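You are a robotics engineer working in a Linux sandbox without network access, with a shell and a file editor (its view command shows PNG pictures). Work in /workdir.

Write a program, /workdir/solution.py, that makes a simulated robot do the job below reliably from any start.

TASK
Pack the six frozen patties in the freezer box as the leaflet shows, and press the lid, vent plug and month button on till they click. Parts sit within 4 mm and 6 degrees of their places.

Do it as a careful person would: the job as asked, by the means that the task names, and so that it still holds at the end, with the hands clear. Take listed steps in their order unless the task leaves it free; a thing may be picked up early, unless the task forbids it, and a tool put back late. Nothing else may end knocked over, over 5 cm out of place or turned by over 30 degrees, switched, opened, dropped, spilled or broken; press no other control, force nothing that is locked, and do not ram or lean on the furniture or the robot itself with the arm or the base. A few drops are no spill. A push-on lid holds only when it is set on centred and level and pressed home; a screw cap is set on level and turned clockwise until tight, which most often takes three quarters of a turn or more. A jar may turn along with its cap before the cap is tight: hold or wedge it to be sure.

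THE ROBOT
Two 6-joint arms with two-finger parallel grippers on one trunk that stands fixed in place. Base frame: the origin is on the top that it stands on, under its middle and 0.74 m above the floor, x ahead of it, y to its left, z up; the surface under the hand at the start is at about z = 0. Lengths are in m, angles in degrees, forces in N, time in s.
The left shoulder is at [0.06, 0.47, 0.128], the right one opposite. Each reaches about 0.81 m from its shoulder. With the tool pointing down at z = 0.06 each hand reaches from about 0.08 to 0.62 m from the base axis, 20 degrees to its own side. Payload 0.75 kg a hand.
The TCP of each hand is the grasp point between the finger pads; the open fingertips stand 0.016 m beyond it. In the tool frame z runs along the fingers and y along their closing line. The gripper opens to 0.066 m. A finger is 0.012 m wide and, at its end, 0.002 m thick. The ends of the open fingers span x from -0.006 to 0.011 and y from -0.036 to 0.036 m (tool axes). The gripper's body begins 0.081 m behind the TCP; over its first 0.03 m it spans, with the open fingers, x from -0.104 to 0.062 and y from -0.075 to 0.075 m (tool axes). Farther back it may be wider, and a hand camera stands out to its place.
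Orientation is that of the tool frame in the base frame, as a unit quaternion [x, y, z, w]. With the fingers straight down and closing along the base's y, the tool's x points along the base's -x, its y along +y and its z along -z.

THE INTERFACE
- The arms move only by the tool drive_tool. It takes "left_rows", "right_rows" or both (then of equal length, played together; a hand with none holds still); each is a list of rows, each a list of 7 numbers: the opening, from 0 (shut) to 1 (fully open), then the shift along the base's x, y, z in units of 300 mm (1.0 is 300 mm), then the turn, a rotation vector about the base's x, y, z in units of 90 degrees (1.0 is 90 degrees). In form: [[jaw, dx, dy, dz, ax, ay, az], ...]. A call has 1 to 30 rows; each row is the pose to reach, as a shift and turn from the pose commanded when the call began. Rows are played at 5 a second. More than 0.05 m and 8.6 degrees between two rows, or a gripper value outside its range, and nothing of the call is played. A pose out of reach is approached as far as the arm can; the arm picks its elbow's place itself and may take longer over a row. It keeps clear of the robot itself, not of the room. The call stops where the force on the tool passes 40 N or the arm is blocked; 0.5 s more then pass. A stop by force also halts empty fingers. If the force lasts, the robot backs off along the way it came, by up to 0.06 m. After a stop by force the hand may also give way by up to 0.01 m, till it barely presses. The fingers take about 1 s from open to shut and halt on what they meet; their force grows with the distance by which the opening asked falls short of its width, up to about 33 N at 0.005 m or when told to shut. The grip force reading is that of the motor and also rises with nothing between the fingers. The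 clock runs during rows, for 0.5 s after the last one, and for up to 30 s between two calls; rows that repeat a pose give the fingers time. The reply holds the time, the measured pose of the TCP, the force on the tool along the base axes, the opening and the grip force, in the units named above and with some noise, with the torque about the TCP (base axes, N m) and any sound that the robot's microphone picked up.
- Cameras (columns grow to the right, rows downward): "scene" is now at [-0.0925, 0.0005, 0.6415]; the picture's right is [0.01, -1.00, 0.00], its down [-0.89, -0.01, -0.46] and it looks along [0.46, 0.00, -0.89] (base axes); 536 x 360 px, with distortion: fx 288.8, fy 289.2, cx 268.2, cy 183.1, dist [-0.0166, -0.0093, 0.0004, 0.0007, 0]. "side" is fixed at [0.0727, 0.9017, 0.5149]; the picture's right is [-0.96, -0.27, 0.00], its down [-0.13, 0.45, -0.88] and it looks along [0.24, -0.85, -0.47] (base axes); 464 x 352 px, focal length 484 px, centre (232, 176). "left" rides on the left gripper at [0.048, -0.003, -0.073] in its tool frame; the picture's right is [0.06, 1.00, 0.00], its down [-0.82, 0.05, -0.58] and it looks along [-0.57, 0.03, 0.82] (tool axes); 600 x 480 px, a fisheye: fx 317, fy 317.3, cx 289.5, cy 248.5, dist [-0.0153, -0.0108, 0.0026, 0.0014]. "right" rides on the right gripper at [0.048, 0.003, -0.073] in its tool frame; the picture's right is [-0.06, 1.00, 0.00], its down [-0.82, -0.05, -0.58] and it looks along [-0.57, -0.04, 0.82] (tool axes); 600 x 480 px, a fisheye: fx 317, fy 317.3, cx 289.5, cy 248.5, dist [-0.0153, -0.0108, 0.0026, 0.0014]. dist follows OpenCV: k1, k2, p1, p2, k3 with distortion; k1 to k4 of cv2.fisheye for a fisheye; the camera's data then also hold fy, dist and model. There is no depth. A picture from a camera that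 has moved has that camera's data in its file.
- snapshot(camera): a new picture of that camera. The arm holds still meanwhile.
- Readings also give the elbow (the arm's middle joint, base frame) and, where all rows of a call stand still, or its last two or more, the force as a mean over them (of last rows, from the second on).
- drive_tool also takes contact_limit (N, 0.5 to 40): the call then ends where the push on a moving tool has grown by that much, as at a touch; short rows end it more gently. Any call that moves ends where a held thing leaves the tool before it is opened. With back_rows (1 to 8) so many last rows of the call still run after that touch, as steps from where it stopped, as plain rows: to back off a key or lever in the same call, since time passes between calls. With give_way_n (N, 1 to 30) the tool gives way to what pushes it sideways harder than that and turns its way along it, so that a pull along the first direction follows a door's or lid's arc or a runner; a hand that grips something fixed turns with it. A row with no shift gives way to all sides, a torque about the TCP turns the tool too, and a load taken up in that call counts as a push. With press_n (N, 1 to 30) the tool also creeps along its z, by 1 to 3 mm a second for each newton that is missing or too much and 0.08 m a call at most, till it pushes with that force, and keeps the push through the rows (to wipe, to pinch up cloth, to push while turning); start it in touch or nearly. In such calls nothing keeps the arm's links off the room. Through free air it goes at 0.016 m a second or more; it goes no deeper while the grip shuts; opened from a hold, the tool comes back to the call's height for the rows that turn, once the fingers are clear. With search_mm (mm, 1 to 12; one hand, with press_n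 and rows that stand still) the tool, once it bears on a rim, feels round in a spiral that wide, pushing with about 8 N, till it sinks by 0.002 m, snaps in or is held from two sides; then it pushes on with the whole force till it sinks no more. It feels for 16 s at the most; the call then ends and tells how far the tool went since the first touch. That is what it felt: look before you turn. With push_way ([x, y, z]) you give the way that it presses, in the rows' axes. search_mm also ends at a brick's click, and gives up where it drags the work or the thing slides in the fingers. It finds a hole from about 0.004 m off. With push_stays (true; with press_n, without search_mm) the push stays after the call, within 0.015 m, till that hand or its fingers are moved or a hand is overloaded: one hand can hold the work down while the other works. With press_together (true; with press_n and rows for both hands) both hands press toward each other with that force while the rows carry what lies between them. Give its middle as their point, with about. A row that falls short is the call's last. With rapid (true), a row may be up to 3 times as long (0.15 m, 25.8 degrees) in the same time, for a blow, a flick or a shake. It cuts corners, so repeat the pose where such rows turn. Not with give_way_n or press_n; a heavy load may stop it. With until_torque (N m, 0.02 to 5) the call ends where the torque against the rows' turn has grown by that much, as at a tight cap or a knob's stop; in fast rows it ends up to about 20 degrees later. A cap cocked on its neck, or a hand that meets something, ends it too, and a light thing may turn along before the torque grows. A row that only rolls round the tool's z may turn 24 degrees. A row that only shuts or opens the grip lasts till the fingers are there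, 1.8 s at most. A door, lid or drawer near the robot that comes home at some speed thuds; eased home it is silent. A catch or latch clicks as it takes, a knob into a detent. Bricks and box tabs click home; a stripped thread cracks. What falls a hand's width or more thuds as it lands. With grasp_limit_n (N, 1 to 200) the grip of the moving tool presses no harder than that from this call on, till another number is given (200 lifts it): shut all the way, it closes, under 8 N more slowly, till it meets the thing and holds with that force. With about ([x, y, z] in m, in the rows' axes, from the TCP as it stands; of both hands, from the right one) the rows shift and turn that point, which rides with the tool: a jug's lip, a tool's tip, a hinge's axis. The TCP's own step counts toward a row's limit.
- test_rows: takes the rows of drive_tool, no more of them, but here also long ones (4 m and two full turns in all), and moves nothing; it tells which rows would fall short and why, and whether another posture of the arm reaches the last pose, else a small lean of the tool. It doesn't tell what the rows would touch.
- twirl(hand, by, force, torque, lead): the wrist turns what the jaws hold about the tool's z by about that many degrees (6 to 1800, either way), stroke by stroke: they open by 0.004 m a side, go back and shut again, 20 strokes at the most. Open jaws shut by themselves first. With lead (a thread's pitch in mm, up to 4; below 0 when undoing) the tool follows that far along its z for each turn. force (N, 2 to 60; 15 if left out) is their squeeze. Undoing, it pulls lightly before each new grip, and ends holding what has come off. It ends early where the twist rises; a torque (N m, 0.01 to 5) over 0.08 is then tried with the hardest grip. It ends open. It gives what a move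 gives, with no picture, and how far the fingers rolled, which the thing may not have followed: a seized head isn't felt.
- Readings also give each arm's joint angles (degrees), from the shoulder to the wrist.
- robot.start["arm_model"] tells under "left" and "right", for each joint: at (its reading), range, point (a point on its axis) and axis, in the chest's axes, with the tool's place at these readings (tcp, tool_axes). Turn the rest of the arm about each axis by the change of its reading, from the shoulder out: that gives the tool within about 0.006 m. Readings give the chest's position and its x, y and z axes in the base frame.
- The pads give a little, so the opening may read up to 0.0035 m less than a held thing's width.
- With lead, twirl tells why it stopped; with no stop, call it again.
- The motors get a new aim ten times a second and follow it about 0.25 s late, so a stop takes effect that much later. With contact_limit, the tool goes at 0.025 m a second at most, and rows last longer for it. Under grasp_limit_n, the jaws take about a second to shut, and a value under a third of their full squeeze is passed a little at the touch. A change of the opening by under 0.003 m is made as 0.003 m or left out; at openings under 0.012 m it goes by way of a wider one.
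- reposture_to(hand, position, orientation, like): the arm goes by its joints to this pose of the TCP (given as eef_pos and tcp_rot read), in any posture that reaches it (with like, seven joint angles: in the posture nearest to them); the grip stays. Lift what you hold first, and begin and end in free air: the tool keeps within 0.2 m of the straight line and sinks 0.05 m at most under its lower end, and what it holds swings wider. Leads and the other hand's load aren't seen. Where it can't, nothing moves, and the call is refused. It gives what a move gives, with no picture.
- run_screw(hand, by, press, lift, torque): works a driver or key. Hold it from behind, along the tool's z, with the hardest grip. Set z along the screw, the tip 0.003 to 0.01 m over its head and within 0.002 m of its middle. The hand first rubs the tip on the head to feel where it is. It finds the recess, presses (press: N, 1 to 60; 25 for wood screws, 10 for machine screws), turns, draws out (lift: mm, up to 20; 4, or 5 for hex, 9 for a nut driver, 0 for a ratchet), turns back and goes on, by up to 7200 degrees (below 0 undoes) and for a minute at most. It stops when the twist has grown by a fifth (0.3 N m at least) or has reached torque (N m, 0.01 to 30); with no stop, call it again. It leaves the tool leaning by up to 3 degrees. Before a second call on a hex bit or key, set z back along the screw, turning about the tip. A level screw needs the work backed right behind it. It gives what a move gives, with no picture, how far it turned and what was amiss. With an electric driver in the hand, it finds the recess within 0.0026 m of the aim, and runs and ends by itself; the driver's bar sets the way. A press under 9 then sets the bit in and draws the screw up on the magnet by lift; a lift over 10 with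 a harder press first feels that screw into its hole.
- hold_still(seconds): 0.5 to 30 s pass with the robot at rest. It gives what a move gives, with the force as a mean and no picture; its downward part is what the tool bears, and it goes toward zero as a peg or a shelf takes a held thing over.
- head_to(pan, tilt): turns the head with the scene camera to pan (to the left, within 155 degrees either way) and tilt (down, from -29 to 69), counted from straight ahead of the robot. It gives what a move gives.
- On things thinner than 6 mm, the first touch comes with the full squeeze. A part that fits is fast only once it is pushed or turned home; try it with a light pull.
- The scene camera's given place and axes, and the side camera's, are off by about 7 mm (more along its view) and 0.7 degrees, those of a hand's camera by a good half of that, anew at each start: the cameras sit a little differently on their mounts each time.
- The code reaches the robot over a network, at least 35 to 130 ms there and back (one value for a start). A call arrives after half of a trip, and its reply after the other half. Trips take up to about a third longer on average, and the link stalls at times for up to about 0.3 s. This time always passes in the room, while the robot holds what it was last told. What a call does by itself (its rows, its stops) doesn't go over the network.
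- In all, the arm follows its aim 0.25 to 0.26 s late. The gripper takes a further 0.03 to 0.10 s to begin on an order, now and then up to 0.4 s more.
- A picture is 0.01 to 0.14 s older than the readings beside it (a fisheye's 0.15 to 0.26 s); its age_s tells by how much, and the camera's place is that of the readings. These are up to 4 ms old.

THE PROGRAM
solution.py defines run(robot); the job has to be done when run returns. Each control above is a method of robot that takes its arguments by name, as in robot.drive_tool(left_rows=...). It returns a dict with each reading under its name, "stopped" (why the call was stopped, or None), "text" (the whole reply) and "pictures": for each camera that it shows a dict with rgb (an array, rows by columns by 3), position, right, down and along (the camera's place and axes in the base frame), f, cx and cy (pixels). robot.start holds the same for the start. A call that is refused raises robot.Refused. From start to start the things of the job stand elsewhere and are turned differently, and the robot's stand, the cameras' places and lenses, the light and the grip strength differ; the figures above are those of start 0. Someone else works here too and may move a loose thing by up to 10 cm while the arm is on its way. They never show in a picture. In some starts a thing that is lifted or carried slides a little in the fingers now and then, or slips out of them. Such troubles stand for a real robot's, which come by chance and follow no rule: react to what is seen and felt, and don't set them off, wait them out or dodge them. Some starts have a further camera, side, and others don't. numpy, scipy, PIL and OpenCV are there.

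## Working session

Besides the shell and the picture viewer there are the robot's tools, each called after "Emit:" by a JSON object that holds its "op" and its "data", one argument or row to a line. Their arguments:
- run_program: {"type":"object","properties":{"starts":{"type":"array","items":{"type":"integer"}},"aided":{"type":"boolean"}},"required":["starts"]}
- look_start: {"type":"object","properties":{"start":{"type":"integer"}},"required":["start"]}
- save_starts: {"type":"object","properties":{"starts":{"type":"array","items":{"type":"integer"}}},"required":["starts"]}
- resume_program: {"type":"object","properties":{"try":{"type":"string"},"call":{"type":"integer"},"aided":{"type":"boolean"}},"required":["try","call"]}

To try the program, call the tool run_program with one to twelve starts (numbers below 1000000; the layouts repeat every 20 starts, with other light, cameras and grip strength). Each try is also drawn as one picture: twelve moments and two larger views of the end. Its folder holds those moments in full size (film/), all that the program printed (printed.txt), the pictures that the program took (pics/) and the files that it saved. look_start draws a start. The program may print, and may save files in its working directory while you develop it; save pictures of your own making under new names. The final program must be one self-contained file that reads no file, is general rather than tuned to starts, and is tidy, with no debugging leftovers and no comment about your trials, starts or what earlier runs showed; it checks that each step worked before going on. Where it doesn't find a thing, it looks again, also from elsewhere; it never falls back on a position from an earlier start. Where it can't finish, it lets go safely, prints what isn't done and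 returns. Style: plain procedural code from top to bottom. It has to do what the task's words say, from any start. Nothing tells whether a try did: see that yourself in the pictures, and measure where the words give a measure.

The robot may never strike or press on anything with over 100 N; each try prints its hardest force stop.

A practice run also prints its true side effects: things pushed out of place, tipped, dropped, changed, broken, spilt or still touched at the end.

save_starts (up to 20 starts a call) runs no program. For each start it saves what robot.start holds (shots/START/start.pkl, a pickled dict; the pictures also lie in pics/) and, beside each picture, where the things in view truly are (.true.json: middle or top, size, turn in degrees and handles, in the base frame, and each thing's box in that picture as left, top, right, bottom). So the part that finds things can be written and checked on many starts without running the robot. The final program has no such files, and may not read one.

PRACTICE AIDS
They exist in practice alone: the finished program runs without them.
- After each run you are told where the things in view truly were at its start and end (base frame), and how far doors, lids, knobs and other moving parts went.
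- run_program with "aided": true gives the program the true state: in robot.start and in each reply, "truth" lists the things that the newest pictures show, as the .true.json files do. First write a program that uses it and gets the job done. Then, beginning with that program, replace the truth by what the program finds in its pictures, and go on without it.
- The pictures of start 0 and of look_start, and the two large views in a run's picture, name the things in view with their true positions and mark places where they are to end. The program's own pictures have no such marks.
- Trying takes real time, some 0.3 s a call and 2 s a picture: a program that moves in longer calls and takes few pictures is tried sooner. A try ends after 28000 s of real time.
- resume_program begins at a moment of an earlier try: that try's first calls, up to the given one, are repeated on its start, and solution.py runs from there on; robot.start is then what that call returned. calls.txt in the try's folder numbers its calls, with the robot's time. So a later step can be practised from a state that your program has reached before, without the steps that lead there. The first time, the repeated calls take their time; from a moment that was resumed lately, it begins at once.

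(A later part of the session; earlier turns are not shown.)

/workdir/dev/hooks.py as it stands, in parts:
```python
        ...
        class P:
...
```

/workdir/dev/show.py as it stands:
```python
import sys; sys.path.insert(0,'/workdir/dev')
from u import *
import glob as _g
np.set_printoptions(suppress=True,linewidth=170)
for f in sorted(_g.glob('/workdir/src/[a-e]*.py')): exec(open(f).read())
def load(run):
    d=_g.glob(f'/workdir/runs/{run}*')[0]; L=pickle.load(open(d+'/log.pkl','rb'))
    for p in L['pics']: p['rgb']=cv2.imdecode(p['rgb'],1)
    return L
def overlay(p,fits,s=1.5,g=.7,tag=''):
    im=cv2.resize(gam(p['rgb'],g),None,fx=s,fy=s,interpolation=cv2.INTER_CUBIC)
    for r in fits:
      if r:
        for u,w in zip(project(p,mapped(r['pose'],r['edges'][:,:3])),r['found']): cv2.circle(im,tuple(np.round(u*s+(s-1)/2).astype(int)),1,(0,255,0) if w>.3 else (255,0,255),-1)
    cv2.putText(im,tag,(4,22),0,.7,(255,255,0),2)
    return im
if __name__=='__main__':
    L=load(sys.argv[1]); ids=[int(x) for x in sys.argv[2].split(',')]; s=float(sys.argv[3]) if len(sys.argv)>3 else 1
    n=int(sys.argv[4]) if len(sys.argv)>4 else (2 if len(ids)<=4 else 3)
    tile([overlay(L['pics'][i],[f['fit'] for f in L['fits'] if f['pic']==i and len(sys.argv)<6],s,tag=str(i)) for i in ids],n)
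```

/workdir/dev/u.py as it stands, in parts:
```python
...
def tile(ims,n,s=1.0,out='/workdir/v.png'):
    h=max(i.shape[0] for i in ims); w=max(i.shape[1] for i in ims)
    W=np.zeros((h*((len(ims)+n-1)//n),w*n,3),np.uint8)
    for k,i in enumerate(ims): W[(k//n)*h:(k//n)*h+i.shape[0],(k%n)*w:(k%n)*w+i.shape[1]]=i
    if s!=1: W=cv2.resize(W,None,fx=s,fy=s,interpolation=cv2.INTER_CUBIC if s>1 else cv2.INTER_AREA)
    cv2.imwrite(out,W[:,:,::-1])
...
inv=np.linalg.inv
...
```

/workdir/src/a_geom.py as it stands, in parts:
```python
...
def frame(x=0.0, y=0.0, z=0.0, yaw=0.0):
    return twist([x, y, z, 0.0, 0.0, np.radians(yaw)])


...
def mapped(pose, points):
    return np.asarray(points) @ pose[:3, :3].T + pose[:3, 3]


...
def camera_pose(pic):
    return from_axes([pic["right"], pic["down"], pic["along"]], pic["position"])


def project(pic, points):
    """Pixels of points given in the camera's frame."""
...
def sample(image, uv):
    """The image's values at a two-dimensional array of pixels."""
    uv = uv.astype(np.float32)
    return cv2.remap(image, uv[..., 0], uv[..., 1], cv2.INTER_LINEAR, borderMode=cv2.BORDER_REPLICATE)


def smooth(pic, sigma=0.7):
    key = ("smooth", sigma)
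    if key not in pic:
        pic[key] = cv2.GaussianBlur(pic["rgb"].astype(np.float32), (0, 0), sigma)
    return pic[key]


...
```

View /workdir/v.png

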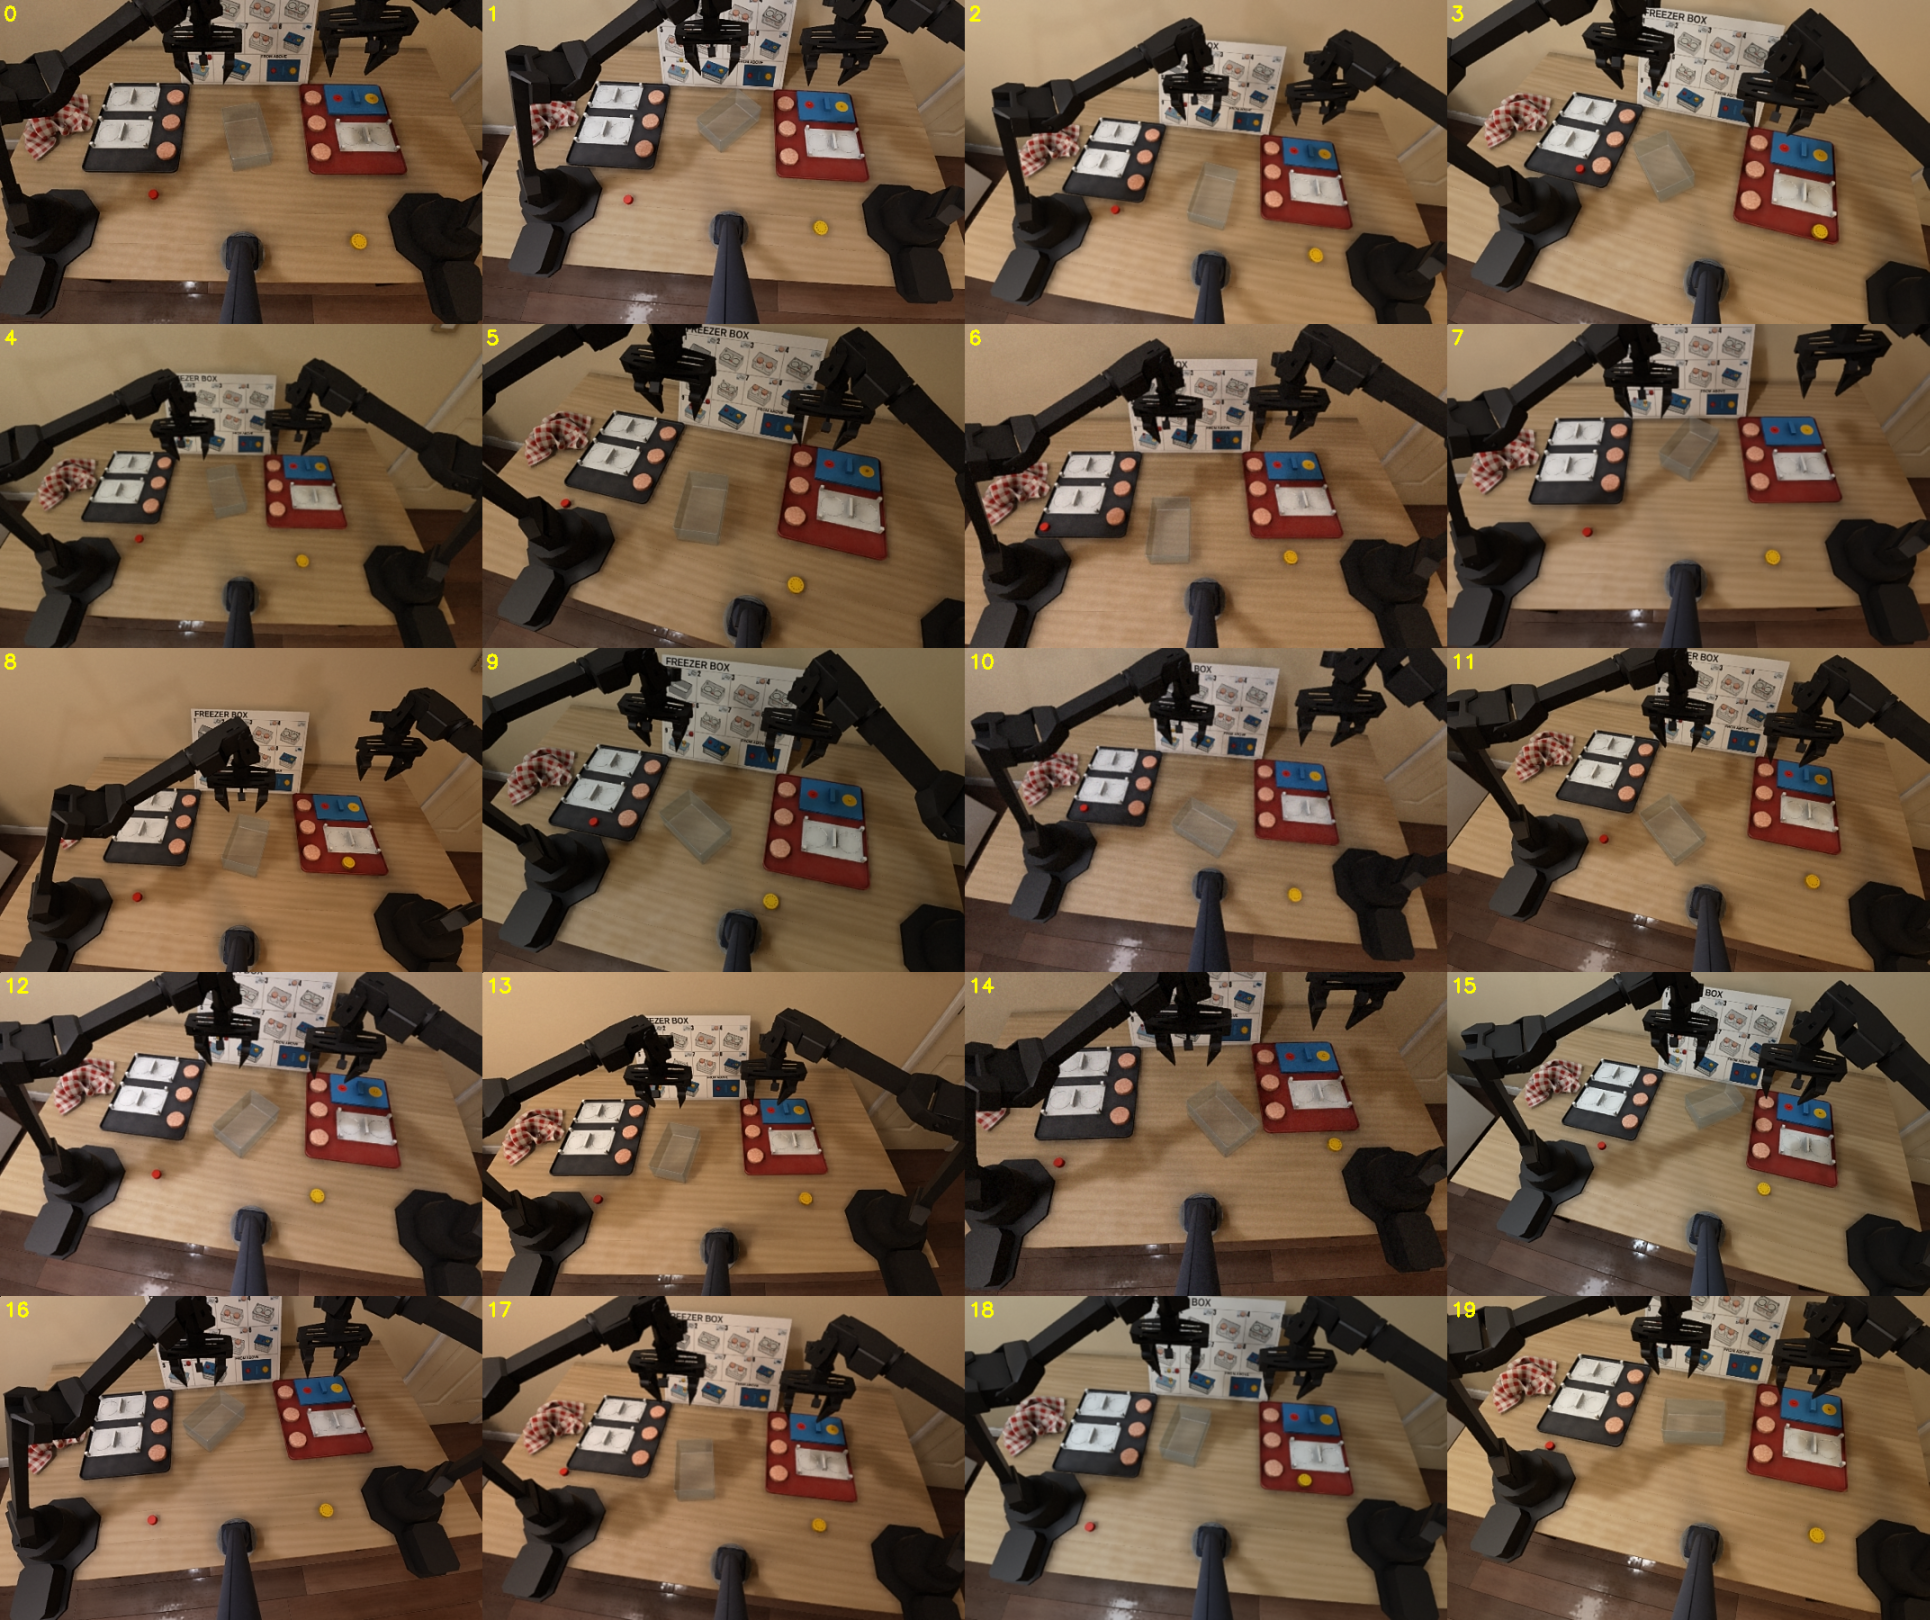

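```bash
cd /workdir; ls runs/008_start0 runs/008_start0/film | head -40; cut -c1-220 runs/008_start0/printed.txt | grep -v '^left_\|^right_\|^chest\|^head\|^time_s' | head -230
```

```text
runs/008_start0:
calls.txt
film
film.png
log.pkl
pics
printed.txt
solution.py

runs/008_start0/film:
00_0s.png
01_29s.png
02_64s.png
03_90s.png
04_139s.png
05_176s.png
06_244s.png
07_305s.png
08_420s.png
09_522s.png
10_678s.png
11_743s.png
  fingers (np.float64(1.0), 114)
right mount [-0.4  4.8 -9.8 -0.2  0.1  0.8]
  fingers (np.float64(1.0), 114)
left mount [ 0.8  5.6  5.1 -0.1  0.2  0.5]
  [2] locate box share 0.93 n 177 pose [313.3  -8.7  73. ] yaw 10.2 moved [-3.7 -1.7 -0.  -1.8] true [0.317, -0.007] z [0.0, 0.073] yaw 12.0 tilt 0 0.2s
  [3] locate box share 0.95 n 111 pose [311.9  -8.7  73. ] yaw 10.9 moved [-1.4  0.  -0.   0.7] true [0.317, -0.007] z [0.0, 0.073] yaw 12.0 tilt 0 0.1s
box opening 0.0026
  [4] locate box share 0.95 n 105 pose [200.2   3.9  73. ] yaw 0.4 moved [0.9 2.9 0.  0.8] true [0.205, 0.005] z [0.0, 0.073] yaw 2.0 tilt 0 0.0s
  [5] locate box share 0.90 n 96 pose [200.1   4.   73.1] yaw 0.3 moved [-0.1  0.1  0.1 -0. ] true [0.205, 0.005] z [0.0, 0.073] yaw 2.0 tilt 0 0.1s
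depth 0.0398 opening 0.0634
depth 0.0463 opening 0.0578
depth 0.0509 opening 0.0554
depth 0.0567 opening 0.0535
depth 0.0591 opening 0.0528
depth 0.0641 opening 0.0518
  [6] locate box share 0.97 n 220 pose [199.3   4.8  73. ] yaw 0.5 moved [-0.7  0.8 -0.   0.2] true [0.205, 0.006] z [0.0, 0.073] yaw 2.0 tilt 0 0.0s
  [7] locate box share 0.95 n 193 pose [198.7   4.4  73.1] yaw 0.5 moved [-0.6 -0.4  0.1 -0. ] true [0.205, 0.006] z [0.0, 0.073] yaw 2.0 tilt 0 0.1s
===== rack left
  [8] locate rack share 0.79 n 226 pose [340.7 356.5   3.6] yaw -91.0 moved [-4.3 -1.5  1.6 -1. ] true [0.345, 0.358] z [0.004, 0.026] yaw -90.0 tilt 0 0.2s
  [9] locate rack share 0.73 n 183 pose [340.4 356.7   3.1] yaw -91.0 moved [-0.3  0.3 -0.5 -0.1] true [0.345, 0.358] z [0.004, 0.026] yaw -90.0 tilt 0 0.1s
grasp miss [ 0.6  2.2  0.2  3.  -1.1  4.8]
rack opening 0.0073 20.2
grip0 [  -9.6    1.6   22.7   -4.7    0.  1566.1]
  [10] held rack share 0.57 n 112 change [-0.1 -0.6 -0.1  0.8  1.  -0.2]
grip1 [  -9.6    1.    22.5   19.     2.6 1563.2]
  [11] held rack share 0.63 n 112 change [-0.1 -0.6 -0.5 -0.2 -0.8  0.1]
  [11] locate box share 1.00 n 97 pose [198.8   4.7  73. ] yaw 0.6 moved [ 0.1  0.2 -0.1  0.1] true [0.205, 0.006] z [0.0, 0.073] yaw 2.0 tilt 0 0.1s
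  [12] held rack share 0.67 n 112 change [-0.  -0.2  0.  -0.1  0.   0. ]
  [12] locate box share 1.00 n 93 pose [198.7   4.6  73. ] yaw 0.6 moved [-0.1 -0.1  0.   0. ] true [0.205, 0.006] z [0.0, 0.073] yaw 2.0 tilt 0 0.0s
  [13] held rack share 0.64 n 112 change [-0. -0. -0. -0. -0.  0.]
  [13] locate box share 1.00 n 99 pose [198.3   5.1  73.1] yaw 0.6 moved [-0.4  0.5  0.1 -0. ] true [0.205, 0.006] z [0.0, 0.073] yaw 2.0 tilt 0 0.0s
  [14] held rack share 0.65 n 112 change [ 0. -0. -0.  0.  0.  0.]
  [14] locate box share 0.96 n 104 pose [198.7   4.1  73.2] yaw 0.6 moved [ 0.4 -1.   0.1 -0. ] true [0.205, 0.006] z [0.0, 0.073] yaw 2.0 tilt 0 0.0s
  [15] held rack share 0.68 n 113 change [-0.  -0.  -0.  -0.  -0.1  0. ]
  [15] locate box share 1.00 n 85 pose [198.7   4.5  73.1] yaw 0.7 moved [-0.1  0.4 -0.1  0.1] true [0.205, 0.006] z [0.0, 0.073] yaw 2.0 tilt 0 0.0s
settled 0.0012955817756448596
  [16] held rack share 0.65 n 113 change [ 0.  -0.1  0.  -0.   0.   0.1]
settled 0.0011750563964053572
  down 0.068 [ 0.3  1.7 -2.   7.   2.7 -2.1] [-0.6, -0.6, 3.6]
  down 0.055 [ 1.  -0.6  0.  -0.  -1.4  2.9] [-0.5, 0.3, 2.5]
  down 0.041 [ 1.3 -0.4 -0.3 -0.1 -1.2  2.3] [-0.1, -1.3, 2.0]
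  down 0.028 [ 0.9  0.7 -0.4 -0.2 -1.   1.7] [-0.3, -1.4, 3.1]
  down 0.015 [ 1.1  0.3 -0.3 -0.3 -0.7  1.1] [-0.1, -0.6, 2.5]
  down 0.001 [ 0.9 -0.1 -4.1  3.9  0.9  0.6] [0.1, -2.3, 11.8]
placed z 0.005316178710601187 0.003138088616885068
opened to 0.0208
  [18] locate rack share 0.78 n 250 pose [198.7   3.9   4.3] yaw -179.6 moved [ 0.9 -0.6 -1.1 -0.3] true [0.205, 0.006] z [0.004, 0.026] yaw -179.0 tilt 0 0.0s
===== patty left
  [19] locate patty share 0.98 n 60 pose [275.8 219.6   1.6] yaw -90.0 moved [-6.2  0.6 -0.4 -0. ] true [0.282, 0.219] z [0.004, 0.02] yaw -90.0 tilt 0 0.0s
  [20] locate patty share 0.97 n 60 pose [276.1 219.4   1.8] yaw -90.0 moved [ 0.3 -0.2  0.2  0. ] true [0.282, 0.219] z [0.004, 0.02] yaw -90.0 tilt 0 0.0s
grasp miss [0.7 0.4 0.3 3.7 1.1 0.2]
patty opening 0.0525 12.7
grip0 [   2.4   -2.1   23.    -3.    -7.6 2786.7]
  [21] held patty share 0.84 n 49 change [-0.4  1.9 -0.4 -1.2 -2.2  0.3]
grip1 [   2.    -0.2   22.6  -61.1   11.1 2791.1]
  [22] held patty share 0.86 n 49 change [-0.4  0.2  0.6 -0.   0.8  0. ]
  [22] locate rack share 0.88 n 138 pose [200.    5.1   3.9] yaw -179.5 moved [ 1.3  1.1 -0.4  0.1] true [0.205, 0.006] z [0.004, 0.026] yaw -179.0 tilt 0 0.1s
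  [23] held patty share 0.88 n 49 change [-0.   0.   0.   0.1  0.1  0. ]
  [23] locate rack share 0.85 n 151 pose [200.    5.2   3.9] yaw -179.5 moved [-0.   0.2  0.  -0. ] true [0.205, 0.006] z [0.004, 0.026] yaw -179.0 tilt 0 0.0s
settled 0.0005544629497617303
  [24] held patty share 0.92 n 49 change [ 0.1 -0.1 -0.1  0.2  0.3  0. ]
  [24] locate rack share 0.84 n 158 pose [200.    5.3   4. ] yaw -179.5 moved [-0.   0.1  0.1  0. ] true [0.205, 0.006] z [0.004, 0.026] yaw -179.0 tilt 0 0.0s
settled 0.0006544452615686008
  down 0.068 [ 0.8 -1.6  1.7  0.7 -0.1  3.9] [0.4, -0.5, 3.8]
  down 0.057 [ 0.2  0.5 -0.3 -1.5 -0.1 -2.5] [-0.4, -1.0, 3.4]
  down 0.046 [ 0.4 -0.5  0.1 -3.6  0.1 -5. ] [-0.8, -1.3, 3.1]
  down 0.034 [ 0.7 -0.   0.4  2.6 -1.7  4.3] [-0.4, -0.8, 3.5]
  down 0.023 [-0.7  0.2 -0.2  2.4  4.5 -2.3] [-0.9, -0.7, 4.1]
  down 0.012 [-0.2 -0.8 -1.   4.3  4.7 -4.8] [1.2, -2.5, 3.1]
placed z 0.013026244113366628 0.008047636170481324
opened to 0.0541
  [26] locate patty share 0.98 n 52 pose [152.3   6.9   7.7] yaw -159.3 moved [-4.5  1.3 -5.4  0. ] true [0.158, 0.006] z [0.008, 0.024] yaw -154.0 tilt 0 0.0s
===== patty left
  [27] locate patty share 1.00 n 60 pose [376.  219.2   2. ] yaw 40.0 moved [-6.   0.2  0.   0. ] true [0.382, 0.219] z [0.004, 0.02] yaw 40.0 tilt 0 0.0s
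  [28] locate patty share 0.93 n 60 pose [376.1 219.1   2.3] yaw 40.0 moved [ 0.1 -0.1  0.3 -0. ] true [0.382, 0.219] z [0.004, 0.02] yaw 40.0 tilt 0 0.0s
grasp miss [ 0.2 -0.8 -1.3  3.1  1.2 -3.8]
patty opening 0.0525 12.9
grip0 [  2.6  -0.   25.5  -5.4  -0.6 530.2]
  [29] held patty share 0.84 n 49 change [-0.5  0.2 -0.5 -0.1 -0.4  0. ]
grip1 [  2.1   0.2  25.   -8.9  -7.1 530.7]
  [30] held patty share 0.77 n 48 change [-0.3  0.   0.5  0.  -0.1  0. ]
  [30] locate rack share 0.76 n 105 pose [194.8   9.4   3.5] yaw -178.0 moved [-5.1  4.1 -0.5  1.6] true [0.2, 0.009] z [0.004, 0.026] yaw -177.0 tilt 0 0.1s
  [31] held patty share 0.85 n 48 change [ 0.1 -0.1 -0.1 -0.  -0.5 -0. ]
  [31] locate rack share 0.75 n 101 pose [194.8   9.5   3.6] yaw -178.0 moved [-0.   0.1  0.  -0. ] true [0.2, 0.009] z [0.004, 0.026] yaw -177.0 tilt 0 0.0s
settled 0.0005773351150630624
  [32] held patty share 0.86 n 49 change [ 0.1  0.  -0.1  0.   0.3  0. ]
  [32] locate rack share 0.75 n 101 pose [194.8   9.6   3.6] yaw -178.0 moved [0.  0.1 0.1 0. ] true [0.2, 0.009] z [0.004, 0.026] yaw -177.0 tilt 0 0.0s
settled 0.00043447408342883954
  down 0.068 [-0.  -0.3 -0.3  2.5  0.1  0.3] [0.0, -0.4, 2.8]
  down 0.057 [-0.4 -0.5  0.4  2.5  0.2 -2.3] [1.5, -1.1, 3.2]
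  down 0.045 [ 0.  -1.4 -0.2  0.6  0.4  9.2] [0.1, -0.8, 3.6]
  down 0.034 [ -0.6   0.3   1.   -3.9   0.4 -13.3] [0.9, -0.6, 3.4]
  down 0.023 [ 0.8 -0.3 -0.1  2.5 -3.3  8.1] [-0.1, 1.7, 2.5]
  down 0.012 [-0.2 -0.3 -1.7  0.3  0.8 -0.3] [0.4, -1.2, 3.0]
placed z 0.0132884756403686 0.007630883286583271
opened to 0.0554
  [34] locate patty share 0.77 n 60 pose [238.1  10.8   7.4] yaw -28.5 moved [-0.4 -0.6 -5.9 -0. ] true [0.244, 0.013] z [0.008, 0.024] yaw -27.0 tilt 0 0.0s
===== rack left
  [35] locate rack share 0.77 n 228 pose [477.5 355.7   3.8] yaw -90.8 moved [-4.5 -2.3  1.8 -0.8] true [0.482, 0.358] z [0.004, 0.026] yaw -90.0 tilt 0 0.2s
  [36] locate rack share 0.75 n 183 pose [477.6 355.6   3.8] yaw -90.8 moved [ 0.1 -0.   0.   0.1] true [0.482, 0.358] z [0.004, 0.026] yaw -90.0 tilt 0 0.1s
grasp miss [-0.2 -1.   0.3 -1.2 -3.4 -4.6]
rack opening 0.0073 26.8
grip0 [  -8.3   -1.3   23.    -1.8   -3.5 1571.4]
  [37] held rack share 0.59 n 121 change [-0.1  0.5 -0.2 -0.5  0.2  0.1]
grip1 [  -8.4   -0.9   22.8   -6.8    6.5 1572.8]
  [38] held rack share 0.64 n 121 change [-0.1  0.4 -0.1  0.4 -0.2 -0.1]
  [38] locate box share 1.00 n 60 pose [193.9   8.5  73. ] yaw 2.9 moved [-4.7  4.  -0.2  2.3] true [0.2, 0.01] z [0.0, 0.073] yaw 4.0 tilt 0 0.1s
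  [39] held rack share 0.65 n 122 change [-0.   0.3  0.   0.3  0.1 -0. ]
  [39] locate box share 1.00 n 89 pose [193.6   8.4  73.1] yaw 3.0 moved [-0.3 -0.   0.1  0. ] true [0.2, 0.01] z [0.0, 0.073] yaw 4.0 tilt 0 0.0s
  [40] held rack share 0.52 n 121 change [-0.   0.1 -0.   0.1  0.  -0. ]
  [40] locate box share 0.99 n 98 pose [193.3   8.5  73.1] yaw 3.0 moved [-0.3  0.  -0.   0. ] true [0.2, 0.01] z [0.0, 0.073] yaw 4.0 tilt 0 0.0s
  [41] held rack share 0.62 n 121 change [ 0.   0.  -0.   0.1 -0.   0. ]
  [41] locate box share 0.92 n 101 pose [194.    8.   73.1] yaw 2.9 moved [ 0.7 -0.5  0.  -0.1] true [0.2, 0.01] z [0.0, 0.073] yaw 4.0 tilt 0 0.0s
  [42] held rack share 0.64 n 121 change [ 0. -0.  0. -0.  0. -0.]
  [42] locate box share 1.00 n 78 pose [193.9   8.4  73. ] yaw 2.9 moved [-0.1  0.4 -0.1  0. ] true [0.2, 0.01] z [0.0, 0.073] yaw 4.0 tilt 0 0.0s
settled 0.0005707936540281711
  [43] held rack share 0.66 n 121 change [ 0. -0. -0. -0. -0. -0.]
settled 0.000378992353319757
  down 0.068 [-0.6  1.8 -2.5  5.2  2.6  4. ] [-0.1, 0.1, 3.7]
  down 0.057 [ 1.3  0.4  0.8  2.4 -5.7 -2.4] [0.5, 0.0, 2.7]
  down 0.046 [-0.3 -0.3  0.2 -3.5  2.8 -0.1] [-0.3, -0.3, 2.8]
  down 0.034 [ 0.6 -1.2 -1.1  7.9  0.4 -0.7] [0.4, -1.7, 3.2]
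  down 0.023 [-0.9  0.  -3.8  2.1  3.3 -1. ] [0.2, 0.9, 6.7]
placed z 0.026884001842871614 0.025033359794378214
opened to 0.0221
  [45] locate rack share 0.78 n 239 pose [194.5   8.   26. ] yaw -177.2 moved [-0.3 -0.3 -0.9 -0.2] true [0.201, 0.01] z [0.026, 0.048] yaw -176.0 tilt 0 0.0s
===== patty left
  [46] locate patty share 1.00 n 60 pose [476.1 218.    2.4] yaw -20.0 moved [-5.9 -1.   0.4 -0. ] true [0.482, 0.219] z [0.004, 0.02] yaw -20.0 tilt 0 0.0s
  [47] locate patty share 0.93 n 60 pose [476.3 218.2   2.5] yaw -20.0 moved [ 0.2  0.2  0.1 -0. ] true [0.482, 0.219] z [0.004, 0.02] yaw -20.0 tilt 0 0.0s
grasp miss [ 0.2 -0.3  0.1 -3.7 -0.5  0.4]
patty opening 0.0528 15.6
grip0 [   3.    -0.4   23.1   -0.8   -0.2 1571.6]
  [48] held patty share 0.88 n 50 change [-0.5  0.3 -0.4 -0.4 -1.5  0. ]
grip1 [   2.5   -0.1   22.7  -27.2  -15.2 1571.9]
  [49] held patty share 0.80 n 49 change [-0.2  0.1  0.3 -0.   0.7  0. ]
  [49] locate rack share 0.80 n 152 pose [195.9   9.4  26. ] yaw -177.2 moved [ 1.4  1.4  0.  -0. ] true [0.201, 0.01] z [0.026, 0.048] yaw -176.0 tilt 0 0.1s
  [50] held patty share 0.79 n 48 change [-0.1  0.   0.1  0.1  0.1  0. ]
  [50] locate rack share 0.74 n 170 pose [195.9   9.4  25.9] yaw -177.2 moved [-0.1  0.  -0.1  0. ] true [0.201, 0.01] z [0.026, 0.048] yaw -176.0 tilt 0 0.1s
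settled 0.00032595429461181394
  [51] held patty share 0.83 n 48 change [ 0.1  0.1 -0.1  0.1  0.7  0. ]
  [51] locate rack share 0.68 n 175 pose [195.9   9.4  26. ] yaw -177.2 moved [-0.   0.   0.1  0. ] true [0.201, 0.01] z [0.026, 0.048] yaw -176.0 tilt 0 0.0s
settled 0.0003700520342597427
  down 0.068 [ 0.8 -2.   1.2 -4.1 -0.6 -5.2] [0.0, -0.3, 3.5]
  down 0.059 [ 0.5 -0.2  1.  -6.1 -0.5 -5.6] [-1.0, 2.3, 2.0]
  down 0.049 [ 0.9  0.1 -1.6  5.8 -0.1 -4.2] [0.8, -0.4, 3.3]
  down 0.040 [-1.2  0.2 -1.2  1.9  6.   7.3] [0.6, -1.6, 3.7]
  down 0.030 [ 0.9 -0.3 -0.9  1.9 -3.9 -1. ] [-0.1, -1.2, 2.9]
placed z 0.03096083495979662 0.03000472521990216
opened to 0.0568
  [53] locate patty share 1.00 n 51 pose [150.3   8.3  29.6] yaw -87.1 moved [-1.1  0.7 -1.3 -0. ] true [0.156, 0.007] z [0.03, 0.046] yaw -87.0 tilt 0 0.0s
===== patty right
  [54] locate patty share 1.00 n 60 pose [ 277.2 -206.6    2. ] yaw 110.0 moved [-4.8 12.4  0.   0. ] true [0.282, -0.219] z [0.004, 0.02] yaw 110.0 tilt 0 0.0s
  [55] locate patty share 0.83 n 60 pose [ 279.1 -213.4    2.6] yaw 110.0 moved [ 1.9 -6.8  0.6 -0. ] true [0.282, -0.219] z [0.004, 0.02] yaw 110.0 tilt 0 0.0s
grasp miss [-0.5 -0.7 -0.2 -5.7  2.3 -0.6]
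patty opening 0.0518 12.6
grip0 [    1.6    -0.     24.4     4.6     8.4 -3139.3]
  [56] held patty share 0.83 n 48 change [-1.4 -0.2 -0.3  0.2  1.3 -0. ]
grip1 [    0.2    -0.2    24.1   -29.7    12.6 -3139.5]
  [57] held patty share 0.88 n 48 change [-0.7  0.1  0.3  0.   1.2 -0. ]
  [57] locate rack share 0.77 n 116 pose [195.6  13.9  25. ] yaw -177.5 moved [-0.2  4.4 -1.  -0.3] true [0.201, 0.01] z [0.026, 0.048] yaw -176.0 tilt 0 0.1s
  [58] held patty share 0.88 n 48 change [ 0.3 -0.  -0.4  0.1  1.4 -0. ]
  [58] locate rack share 0.77 n 112 pose [195.5  13.7  25. ] yaw -177.2 moved [-0.1 -0.2 -0.   0.3] true [0.201, 0.01] z [0.026, 0.048] yaw -176.0 tilt 0 0.0s
settled 0.0003153893144497153
  [59] held patty share 0.90 n 48 change [ 0.4 -0.1 -0.6  0.1  1.4 -0. ]
  [59] locate rack share 0.75 n 110 pose [195.4  13.5  25. ] yaw -177.1 moved [-0.1 -0.2  0.   0.1] true [0.201, 0.01] z [0.026, 0.048] yaw -176.0 tilt 0 0.0s
settled 0.0004589691791864268
  down 0.068 [-0.6 -0.5 -1.3 -0.4  1.5  0.8] [1.3, 1.1, 3.1]
  down 0.058 [ 1.2  1.3  2.5 -0.6 -2.7  5.7] [1.1, 3.0, 3.2]
  down 0.049 [ 0.4  0.2 -2.1 -0.3 -0.8 -2.6] [-1.2, -0.1, 3.7]
  down 0.039 [-0.4  0.3 -0.5  1.5  1.1 -1.1] [-0.8, -0.2, 2.9]
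  down 0.029 [ 0.2  0.1 -1.4 -4.9 -1.2  5.9] [-2.0, -3.8, 4.4]
placed z 0.03044711019017259 0.02901782639897746
opened to 0.0568
  [61] locate patty share 0.87 n 60 pose [236.7  13.9  29.3] yaw -177.5 moved [-2.  -1.8 -1.1 -0. ] true [0.243, 0.012] z [0.03, 0.046] yaw -177.0 tilt 0 0.0s
===== rack right
  [62] locate rack share 0.78 n 220 pose [ 339.5 -357.5    3.9] yaw -90.8 moved [-1.5  0.5  1.9 -0.8] true [0.341, -0.358] z [0.004, 0.026] yaw -90.0 tilt 0 0.2s
  [63] locate rack share 0.78 n 181 pose [ 339.3 -357.7    3.9] yaw -90.6 moved [-0.2 -0.2  0.   0.2] true [0.341, -0.358] z [0.004, 0.026] yaw -90.0 tilt 0 0.1s
grasp miss [-0.1  0.3 -0.6  1.4 -4.1 -7.6]
rack opening 0.0073 26.6
grip0 [  -8.9    0.9   23.1   -7.4   -5.3 1570.5]
  [64] held rack share 0.79 n 126 change [ 0.2 -0.7  0.   0.4 -0.2  0. ]
grip1 [  -8.6    0.2   23.1   -4.8  -12.6 1570.5]
  [65] held rack share 0.61 n 125 change [-0.6 -0.1  0.1  0.1  0.2  0. ]
  [65] locate box share 1.00 n 95 pose [195.5  12.3  72.7] yaw 3.1 moved [ 1.6  3.9 -0.4  0.2] true [0.2, 0.01] z [0.0, 0.073] yaw 4.0 tilt 0 0.1s
  [66] held rack share 0.62 n 125 change [ 0.1 -0.   0.   0.  -0.1  0. ]
  [66] locate box share 1.00 n 93 pose [195.5  12.1  72.8] yaw 3.1 moved [ 0.  -0.2  0.2 -0. ] true [0.2, 0.01] z [0.0, 0.073] yaw 4.0 tilt 0 0.0s
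  [67] held rack share 0.61 n 126 change [ 0.1 -0.1 -0.  -0.1  0.2 -0.1]
  [67] locate box share 0.97 n 116 pose [194.9  11.3  73.2] yaw 3.3 moved [-0.5 -0.8  0.4  0.2] true [0.2, 0.01] z [0.0, 0.073] yaw 4.0 tilt 0 0.0s
  [68] held rack share 0.61 n 125 change [-0.1  0.1  0.   0.2 -0.4  0.4]
  [68] locate box share 0.98 n 133 pose [195.2  11.2  72.8] yaw 3.1 moved [ 0.3 -0.1 -0.4 -0.2] true [0.2, 0.01] z [0.0, 0.073] yaw 4.0 tilt 0 0.0s
  [69] held rack share 0.62 n 125 change [ 0.  -0.   0.  -0.1  0.2 -0.3]
  [69] locate box share 1.00 n 97 pose [194.7  10.7  72.9] yaw 3.1 moved [-0.5 -0.4  0.1 -0. ] true [0.2, 0.01] z [0.0, 0.073] yaw 4.0 tilt 0 0.0s
settled 0.0004712526122824561
  [70] held rack share 0.62 n 125 change [ 0.  -0.   0.   0.  -0.   0.1]
settled 0.00022199427587957433
  down 0.068 [ 0.2  0.3 -1.9 -1.1 -1.4 -0.5] [0.6, 1.6, 2.4]
  down 0.056 [ 0.5 -0.1 -0.1 -2.6 -0.2 -1.6] [0.7, 1.3, 3.6]
  down 0.045 [ 0.7  0.2 -3.1 -4.1  1.  -2.2] [-1.0, -2.6, 6.7]
placed z 0.04805481940212543 0.04691353280760642
opened to 0.0218
  [72] locate rack share 0.80 n 230 pose [195.   11.   47.3] yaw 3.0 moved [ 0.9  0.4 -0.7 -0.2] true [0.2, 0.009] z [0.048, 0.07] yaw 3.0 tilt 0 0.0s
===== patty right
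  [73] locate patty share 1.00 n 60 pose [ 377.3 -219.     1.5] yaw 50.0 moved [-4.7 -0.  -0.5  0. ] true [0.382, -0.219] z [0.004, 0.02] yaw 50.0 tilt 0 0.0s
  [74] locate patty share 0.92 n 60 pose [ 377.5 -219.7    1.9] yaw 50.0 moved [ 0.2 -0.7  0.5  0. ] true [0.382, -0.219] z [0.004, 0.02] yaw 50.0 tilt 0 0.0s
grasp miss [ 1.  -0.3  1.4  1.2 -1.1  9.4]
patty opening 0.0528 16.0
grip0 [    2.1     0.6    22.7    -0.5     2.2 -2101. ]
  [75] held patty share 0.88 n 49 change [-0.6 -0.9 -0.4  0.4  1.1 -0.1]
grip1 [    1.5    -0.2    22.2   -17.4    20.4 -2102.9]
  [76] held patty share 0.92 n 49 change [-0.2  0.4  0.2  0.1 -0.4  0. ]
  [76] locate rack share 0.73 n 110 pose [194.8   9.7  47.4] yaw 2.9 moved [-0.2 -1.3  0.  -0.1] true [0.2, 0.009] z [0.048, 0.07] yaw 3.0 tilt 0 0.1s
  [77] held patty share 0.90 n 50 change [-0.2  0.   0.3  0.1 -0.8  0. ]
  [77] locate rack share 0.73 n 103 pose [194.9   9.7  47.4] yaw 2.9 moved [ 0. -0.  0. -0.] true [0.2, 0.009] z [0.048, 0.07] yaw 3.0 tilt 0 0.0s
settled 0.001055244632453155
  [78] held patty share 0.88 n 50 change [-0.1 -0.   0.1  0.1 -0.4 -0. ]
  [78] locate rack share 0.74 n 103 pose [194.9   9.6  47.6] yaw 2.9 moved [ 0.  -0.1  0.2  0. ] true [0.2, 0.009] z [0.048, 0.07] yaw 3.0 tilt 0 0.0s
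settled 0.0018478900016847821
  down 0.068 [ 0.  -2.3 -1.1 -7.9 -0.4  0.4] [1.7, 1.6, 2.3]
  down 0.060 [-0.1  0.1 -1.1 -2.   3.6 -0.3] [-1.2, -0.3, 2.6]
  down 0.052 [ 0.1  0.1 -2.5  2.   1.5  1.3] [-0.4, 1.0, 3.0]
placed z 0.05405058002529421 0.051552246884586275
opened to 0.0568
  [80] locate patty share 0.90 n 60 pose [239.2  10.8  50.9] yaw 123.3 moved [ 0.9 -0.9 -3.1  0. ] true [0.244, 0.011] z [0.052, 0.068] yaw 124.0 tilt 0 0.0s
===== patty right
  [81] locate patty share 0.98 n 60 pose [ 476.6 -220.4    1.2] yaw 180.0 moved [-5.4 -1.4 -0.8 -0. ] true [0.482, -0.219] z [0.004, 0.02] yaw -180.0 tilt 0 0.0s
  [82] locate patty share 0.93 n 60 pose [ 477.  -220.5    1.8] yaw -180.0 moved [ 0.5 -0.1  0.6  0. ] true [0.482, -0.219] z [0.004, 0.02] yaw -180.0 tilt 0 0.0s
grasp miss [ 1.3 -0.5  1.5 -1.3 -6.4  1.4]
patty opening 0.0528 12.4
grip0 [   1.8    1.    21.5   -4.7    0.6 1915.8]
  [83] held patty share 0.84 n 50 change [-0.3 -1.1 -1.2  0.5  0.2 -0.1]
```

Emit:
{"op": "save_starts", "data": {
  "starts": [20,21,22,23,24,25,26,27,28,29,30,31,32,33,34,35,36,37,38,39]
}}

```text
shots/20: start.pkl, pics/000_scene.true.json, pics/000_right.true.json, pics/000_left.true.json, pics/000_side.true.json
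shots/21: start.pkl, pics/000_scene.true.json, pics/000_right.true.json, pics/000_left.true.json, pics/000_side.true.json
shots/22: start.pkl, pics/000_scene.true.json, pics/000_right.true.json, pics/000_left.true.json, pics/000_side.true.json
shots/23: start.pkl, pics/000_scene.true.json, pics/000_right.true.json, pics/000_left.true.json, pics/000_side.true.json
shots/24: start.pkl, pics/000_scene.true.json, pics/000_right.true.json, pics/000_left.true.json, pics/000_side.true.json
shots/25: start.pkl, pics/000_scene.true.json, pics/000_right.true.json, pics/000_left.true.json, pics/000_side.true.json
shots/26: start.pkl, pics/000_scene.true.json, pics/000_right.true.json, pics/000_left.true.json, pics/000_side.true.json
shots/27: start.pkl, pics/000_scene.true.json, pics/000_right.true.json, pics/000_left.true.json, pics/000_side.true.json
shots/28: start.pkl, pics/000_scene.true.json, pics/000_right.true.json, pics/000_left.true.json, pics/000_side.true.json
shots/29: start.pkl, pics/000_scene.true.json, pics/000_right.true.json, pics/000_left.true.json, pics/000_side.true.json
shots/30: start.pkl, pics/000_scene.true.json, pics/000_right.true.json, pics/000_left.true.json, pics/000_side.true.json
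shots/31: start.pkl, pics/000_scene.true.json, pics/000_right.true.json, pics/000_left.true.json, pics/000_side.true.json
shots/32: start.pkl, pics/000_scene.true.json, pics/000_right.true.json, pics/000_left.true.json, pics/000_side.true.json
shots/33: start.pkl, pics/000_scene.true.json, pics/000_right.true.json, pics/000_left.true.json, pics/000_side.true.json
shots/34: start.pkl, pics/000_scene.true.json, pics/000_right.true.json, pics/000_left.true.json, pics/000_side.true.json
shots/35: start.pkl, pics/000_scene.true.json, pics/000_right.true.json, pics/000_left.true.json, pics/000_side.true.json
shots/36: start.pkl, pics/000_scene.true.json, pics/000_right.true.json, pics/000_left.true.json, pics/000_side.true.json
shots/37: start.pkl, pics/000_scene.true.json, pics/000_right.true.json, pics/000_left.true.json, pics/000_side.true.json
shots/38: start.pkl, pics/000_scene.true.json, pics/000_right.true.json, pics/000_left.true.json, pics/000_side.true.json
shots/39: start.pkl, pics/000_scene.true.json, pics/000_right.true.json, pics/000_left.true.json, pics/000_side.true.json
```

```bash
cd /workdir; grep -E '^---|freezer box \[|vent|month|red tray' layouts.txt | awk '/^---/{printf "\n%s ",$2;next}{match($0,/\[[^]]*\]/); a=substr($0,RSTART,RLENGTH); n=split($0,p,"] "); split(p[3],q," "); printf "%s %s %s | ",$1,a,q[1]}'
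```

```text
0 freezer [0.317, -0.007, 0.037] 12.0 | vent [0.152, 0.235, 0.007] -84.0 | month [0.037, -0.278, 0.007] 132.0 | red [0.382, -0.315, 0.006] -90.0 | 
1 freezer [0.335, 0.017, 0.037] 137.0 | vent [0.072, 0.282, 0.007] -40.0 | month [0.028, -0.241, 0.007] -112.0 | red [0.332, -0.265, 0.006] -90.0 | 
2 freezer [0.209, 0.017, 0.037] -8.0 | vent [0.134, 0.306, 0.007] 125.0 | month [0.082, -0.28, 0.007] -146.0 | red [0.332, -0.265, 0.006] -90.0 | 
3 freezer [0.265, 0.182, 0.037] 43.0 | vent [0.204, 0.421, 0.011] -54.0 | month [0.192, -0.256, 0.011] -129.0 | red [0.334, -0.168, 0.006] -90.0 | 
4 freezer [0.337, 0.061, 0.037] -164.0 | vent [0.163, 0.328, 0.007] 118.0 | month [0.108, -0.183, 0.007] 87.0 | red [0.382, -0.215, 0.006] -90.0 | 
5 freezer [0.234, 0.168, 0.037] -174.0 | vent [0.163, 0.552, 0.007] -19.0 | month [0.106, -0.093, 0.007] 158.0 | red [0.382, -0.165, 0.006] -90.0 | 
6 freezer [0.179, 0.097, 0.037] -179.0 | vent [0.196, 0.473, 0.011] 135.0 | month [0.111, -0.232, 0.007] 1.0 | red [0.332, -0.265, 0.006] -90.0 | 
7 freezer [0.39, -0.014, 0.037] 147.0 | vent [0.133, 0.262, 0.007] -73.0 | month [0.062, -0.22, 0.007] -58.0 | red [0.382, -0.315, 0.006] -90.0 | 
8 freezer [0.287, -0.008, 0.037] -14.0 | vent [0.115, 0.298, 0.007] -26.0 | month [0.252, -0.33, 0.011] -107.0 | red [0.382, -0.315, 0.006] -90.0 | 
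9 freezer [0.238, 0.165, 0.037] -123.0 | vent [0.2, 0.461, 0.011] 12.0 | month [0.09, -0.063, 0.007] 50.0 | red [0.332, -0.165, 0.006] -90.0 | 
10 freezer [0.174, 0.032, 0.037] 63.0 | vent [0.213, 0.447, 0.011] -5.0 | month [0.006, -0.242, 0.007] -15.0 | red [0.332, -0.265, 0.006] -90.0 | 
11 freezer [0.182, 0.131, 0.037] 51.0 | vent [0.118, 0.325, 0.007] 176.0 | month [0.127, -0.271, 0.007] -13.0 | red [0.385, -0.22, 0.006] -90.0 | 
12 freezer [0.286, 0.05, 0.037] 147.0 | vent [0.104, 0.276, 0.007] 177.0 | month [0.107, -0.164, 0.007] 33.0 | red [0.382, -0.265, 0.006] -90.0 | 
13 freezer [0.285, 0.137, 0.037] -13.0 | vent [0.139, 0.363, 0.007] -157.0 | month [0.137, -0.257, 0.007] 165.0 | red [0.382, -0.215, 0.006] -90.0 | 
14 freezer [0.249, -0.062, 0.037] 36.0 | vent [0.15, 0.365, 0.007] 76.0 | month [0.174, -0.365, 0.007] -37.0 | red [0.382, -0.315, 0.006] -90.0 | 
15 freezer [0.409, 0.06, 0.037] -49.0 | vent [0.175, 0.375, 0.007] 26.0 | month [0.161, -0.139, 0.007] 16.0 | red [0.382, -0.215, 0.006] -90.0 | 
16 freezer [0.367, 0.034, 0.037] 134.0 | vent [0.076, 0.222, 0.007] 9.0 | month [0.053, -0.249, 0.007] 117.0 | red [0.382, -0.315, 0.006] -90.0 | 
17 freezer [0.251, 0.133, 0.037] -169.0 | vent [0.204, 0.545, 0.007] -170.0 | month [0.135, -0.23, 0.007] -88.0 | red [0.382, -0.215, 0.006] -90.0 | 
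18 freezer [0.311, 0.102, 0.037] -12.0 | vent [0.015, 0.327, 0.007] 18.0 | month [0.202, -0.259, 0.011] 66.0 | red [0.332, -0.265, 0.006] -90.0 | 
19 freezer [0.326, 0.088, 0.037] 99.0 | vent [0.178, 0.48, 0.007] -46.0 | month [0.087, -0.269, 0.007] -66.0 | red [0.382, -0.215, 0.006] -90.0 | 
```

```bash
cd /workdir; cat > dev/col.py <<'E'
from show import *
NAMES={'freezer box':'box','patty rack':'rack','frozen patty':'patty','freezer box lid':'lid','vent plug':'plug','month button':'button'}
def shot(i,cam='scene'):
    s=pickle.load(open(f'/workdir/shots/{i}/start.pkl','rb')); p=s['pictures'][cam]
    return p,json.load(open(f'/workdir/shots/{i}/pics/000_{cam}.true.json'))['things']
def feat(rgb):
    l=np.log(rgb+6.); return np.stack([l[...,0]-l[...,1],l[...,2]-l[...,1],l[...,1]],-1)
if __name__=='__main__':
  D={}; ims=[]
  for i in range(40):
    p,T=shot(i); C=inv(camera_pose(p))
    g=np.stack(np.meshgrid(np.arange(.05,.45,.005),np.arange(-.2,.25,.005),[0.]),-1)[:,:,0]
    F=feat(smooth(p)); wood=np.median(sample(F,project(p,mapped(C,g))).reshape(-1,3),0)
    D.setdefault('wood',[]).append(wood)
    for t in T:
        k=NAMES.get(t['name'],t['name']); P=frame(*t['centre'][:2],t['foot_top_z'][1],t['yaw'])
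        hx,hy=np.array(t['size'][:2])/2
        if k=='lid': P[2,3]-=.017
        if k=='rack': P[2,3]-=.018
        if k=='box': P[2,3]=.036
        g=np.stack(np.meshgrid(np.linspace(-hx,hx,30)*(2 if k in('plug','button') else .7 if k!='patty' else .4),np.linspace(-hy,hy,30)*(2 if k in('plug','button') else .7 if k!='patty' else .4),[0.]),-1)[:,:,0]
        v=sample(F,project(p,mapped(C@P,g))).reshape(-1,3)-wood
        if k=='plug': v=v[np.argsort(-v[:,0])[:60]]
        if k=='button': v=v[np.argsort(v[:,1])[:80]]
        D.setdefault(k,[]).append(np.median(v,0))
  for k,v in D.items():
    print(k); print(np.round(np.percentile(v,[0,10,50,90,100],axis=0).T,2))
E
python3 dev/col.py
```

```text
wood
[[ 0.14  0.18  0.23  0.27  0.3 ]
 [-0.4  -0.38 -0.32 -0.25 -0.19]
 [ 4.53  4.59  4.74  4.85  4.97]]
box
[[-0.1  -0.09 -0.08 -0.05 -0.05]
 [ 0.07  0.08  0.1   0.12  0.14]
 [-0.17 -0.1  -0.02  0.08  0.12]]
rack
[[-0.22 -0.21 -0.2  -0.16 -0.13]
 [ 0.17  0.22  0.27  0.29  0.32]
 [-1.06  0.3   0.51  0.6   0.67]]
patty
[[ 0.01  0.08  0.12  0.16  0.61]
 [-0.    0.06  0.09  0.12  0.17]
 [-0.94  0.04  0.18  0.27  0.4 ]]
lid
[[-0.97 -0.95 -0.91 -0.85 -0.6 ]
 [ 0.54  0.6   0.66  0.67  0.68]
 [-0.59 -0.51 -0.43 -0.37 -0.36]]
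plug
[[ 0.73  0.91  1.15  1.3   1.34]
 [-0.16 -0.11  0.01  0.16  0.18]
 [-1.71 -1.62 -1.21 -0.75 -0.41]]
button
[[-0.    0.05  0.07  0.09  0.1 ]
 [-1.93 -1.82 -1.74 -1.63 -1.55]
 [ 0.13  0.16  0.21  0.31  0.34]]
red tray
[[-0.18 -0.17 -0.12 -0.01  0.15]
 [ 0.18  0.2   0.23  0.26  0.27]
 [-0.5  -0.45 -0.39 -0.34 -0.26]]
black tray
[[-0.21 -0.2  -0.19 -0.17 -0.16]
 [ 0.22  0.26  0.28  0.3   0.31]
 [-0.8   0.1   0.24  0.33  0.47]]
freezer box leaflet
[[-0.17 -0.16 -0.15 -0.14 -0.09]
 [ 0.19  0.2   0.23  0.25  0.26]
 [-1.04  0.02  0.24  0.36  0.45]]
```

```bash
cd /workdir; cat > dev/col2.py <<'E'
from col import *
ims=[]
for i in [0,3,9,15,26,28,34,37,11]:
    p,T=shot(i); C=inv(camera_pose(p))
    g=np.stack(np.meshgrid(np.arange(.66,-.08,-.0025),np.arange(.7,-.62,-.0025),[0.02],indexing='ij'),-1)[:,:,0]
    F=sample(feat(smooth(p)),project(p,mapped(C,g)))
    wood=np.median(F[(abs(g[...,0]-.25)<.2)&(abs(g[...,1])<.22)],0); F=F-wood
    d=cv2.GaussianBlur((F[...,1]-F[...,0])/2,(0,0),1.2)
    ims.append(np.dstack([np.clip(128+d*800,0,255)]*3).astype(np.uint8))
tile(ims,3,1)
E
python3 dev/col2.py
```

```text
(no output)
```

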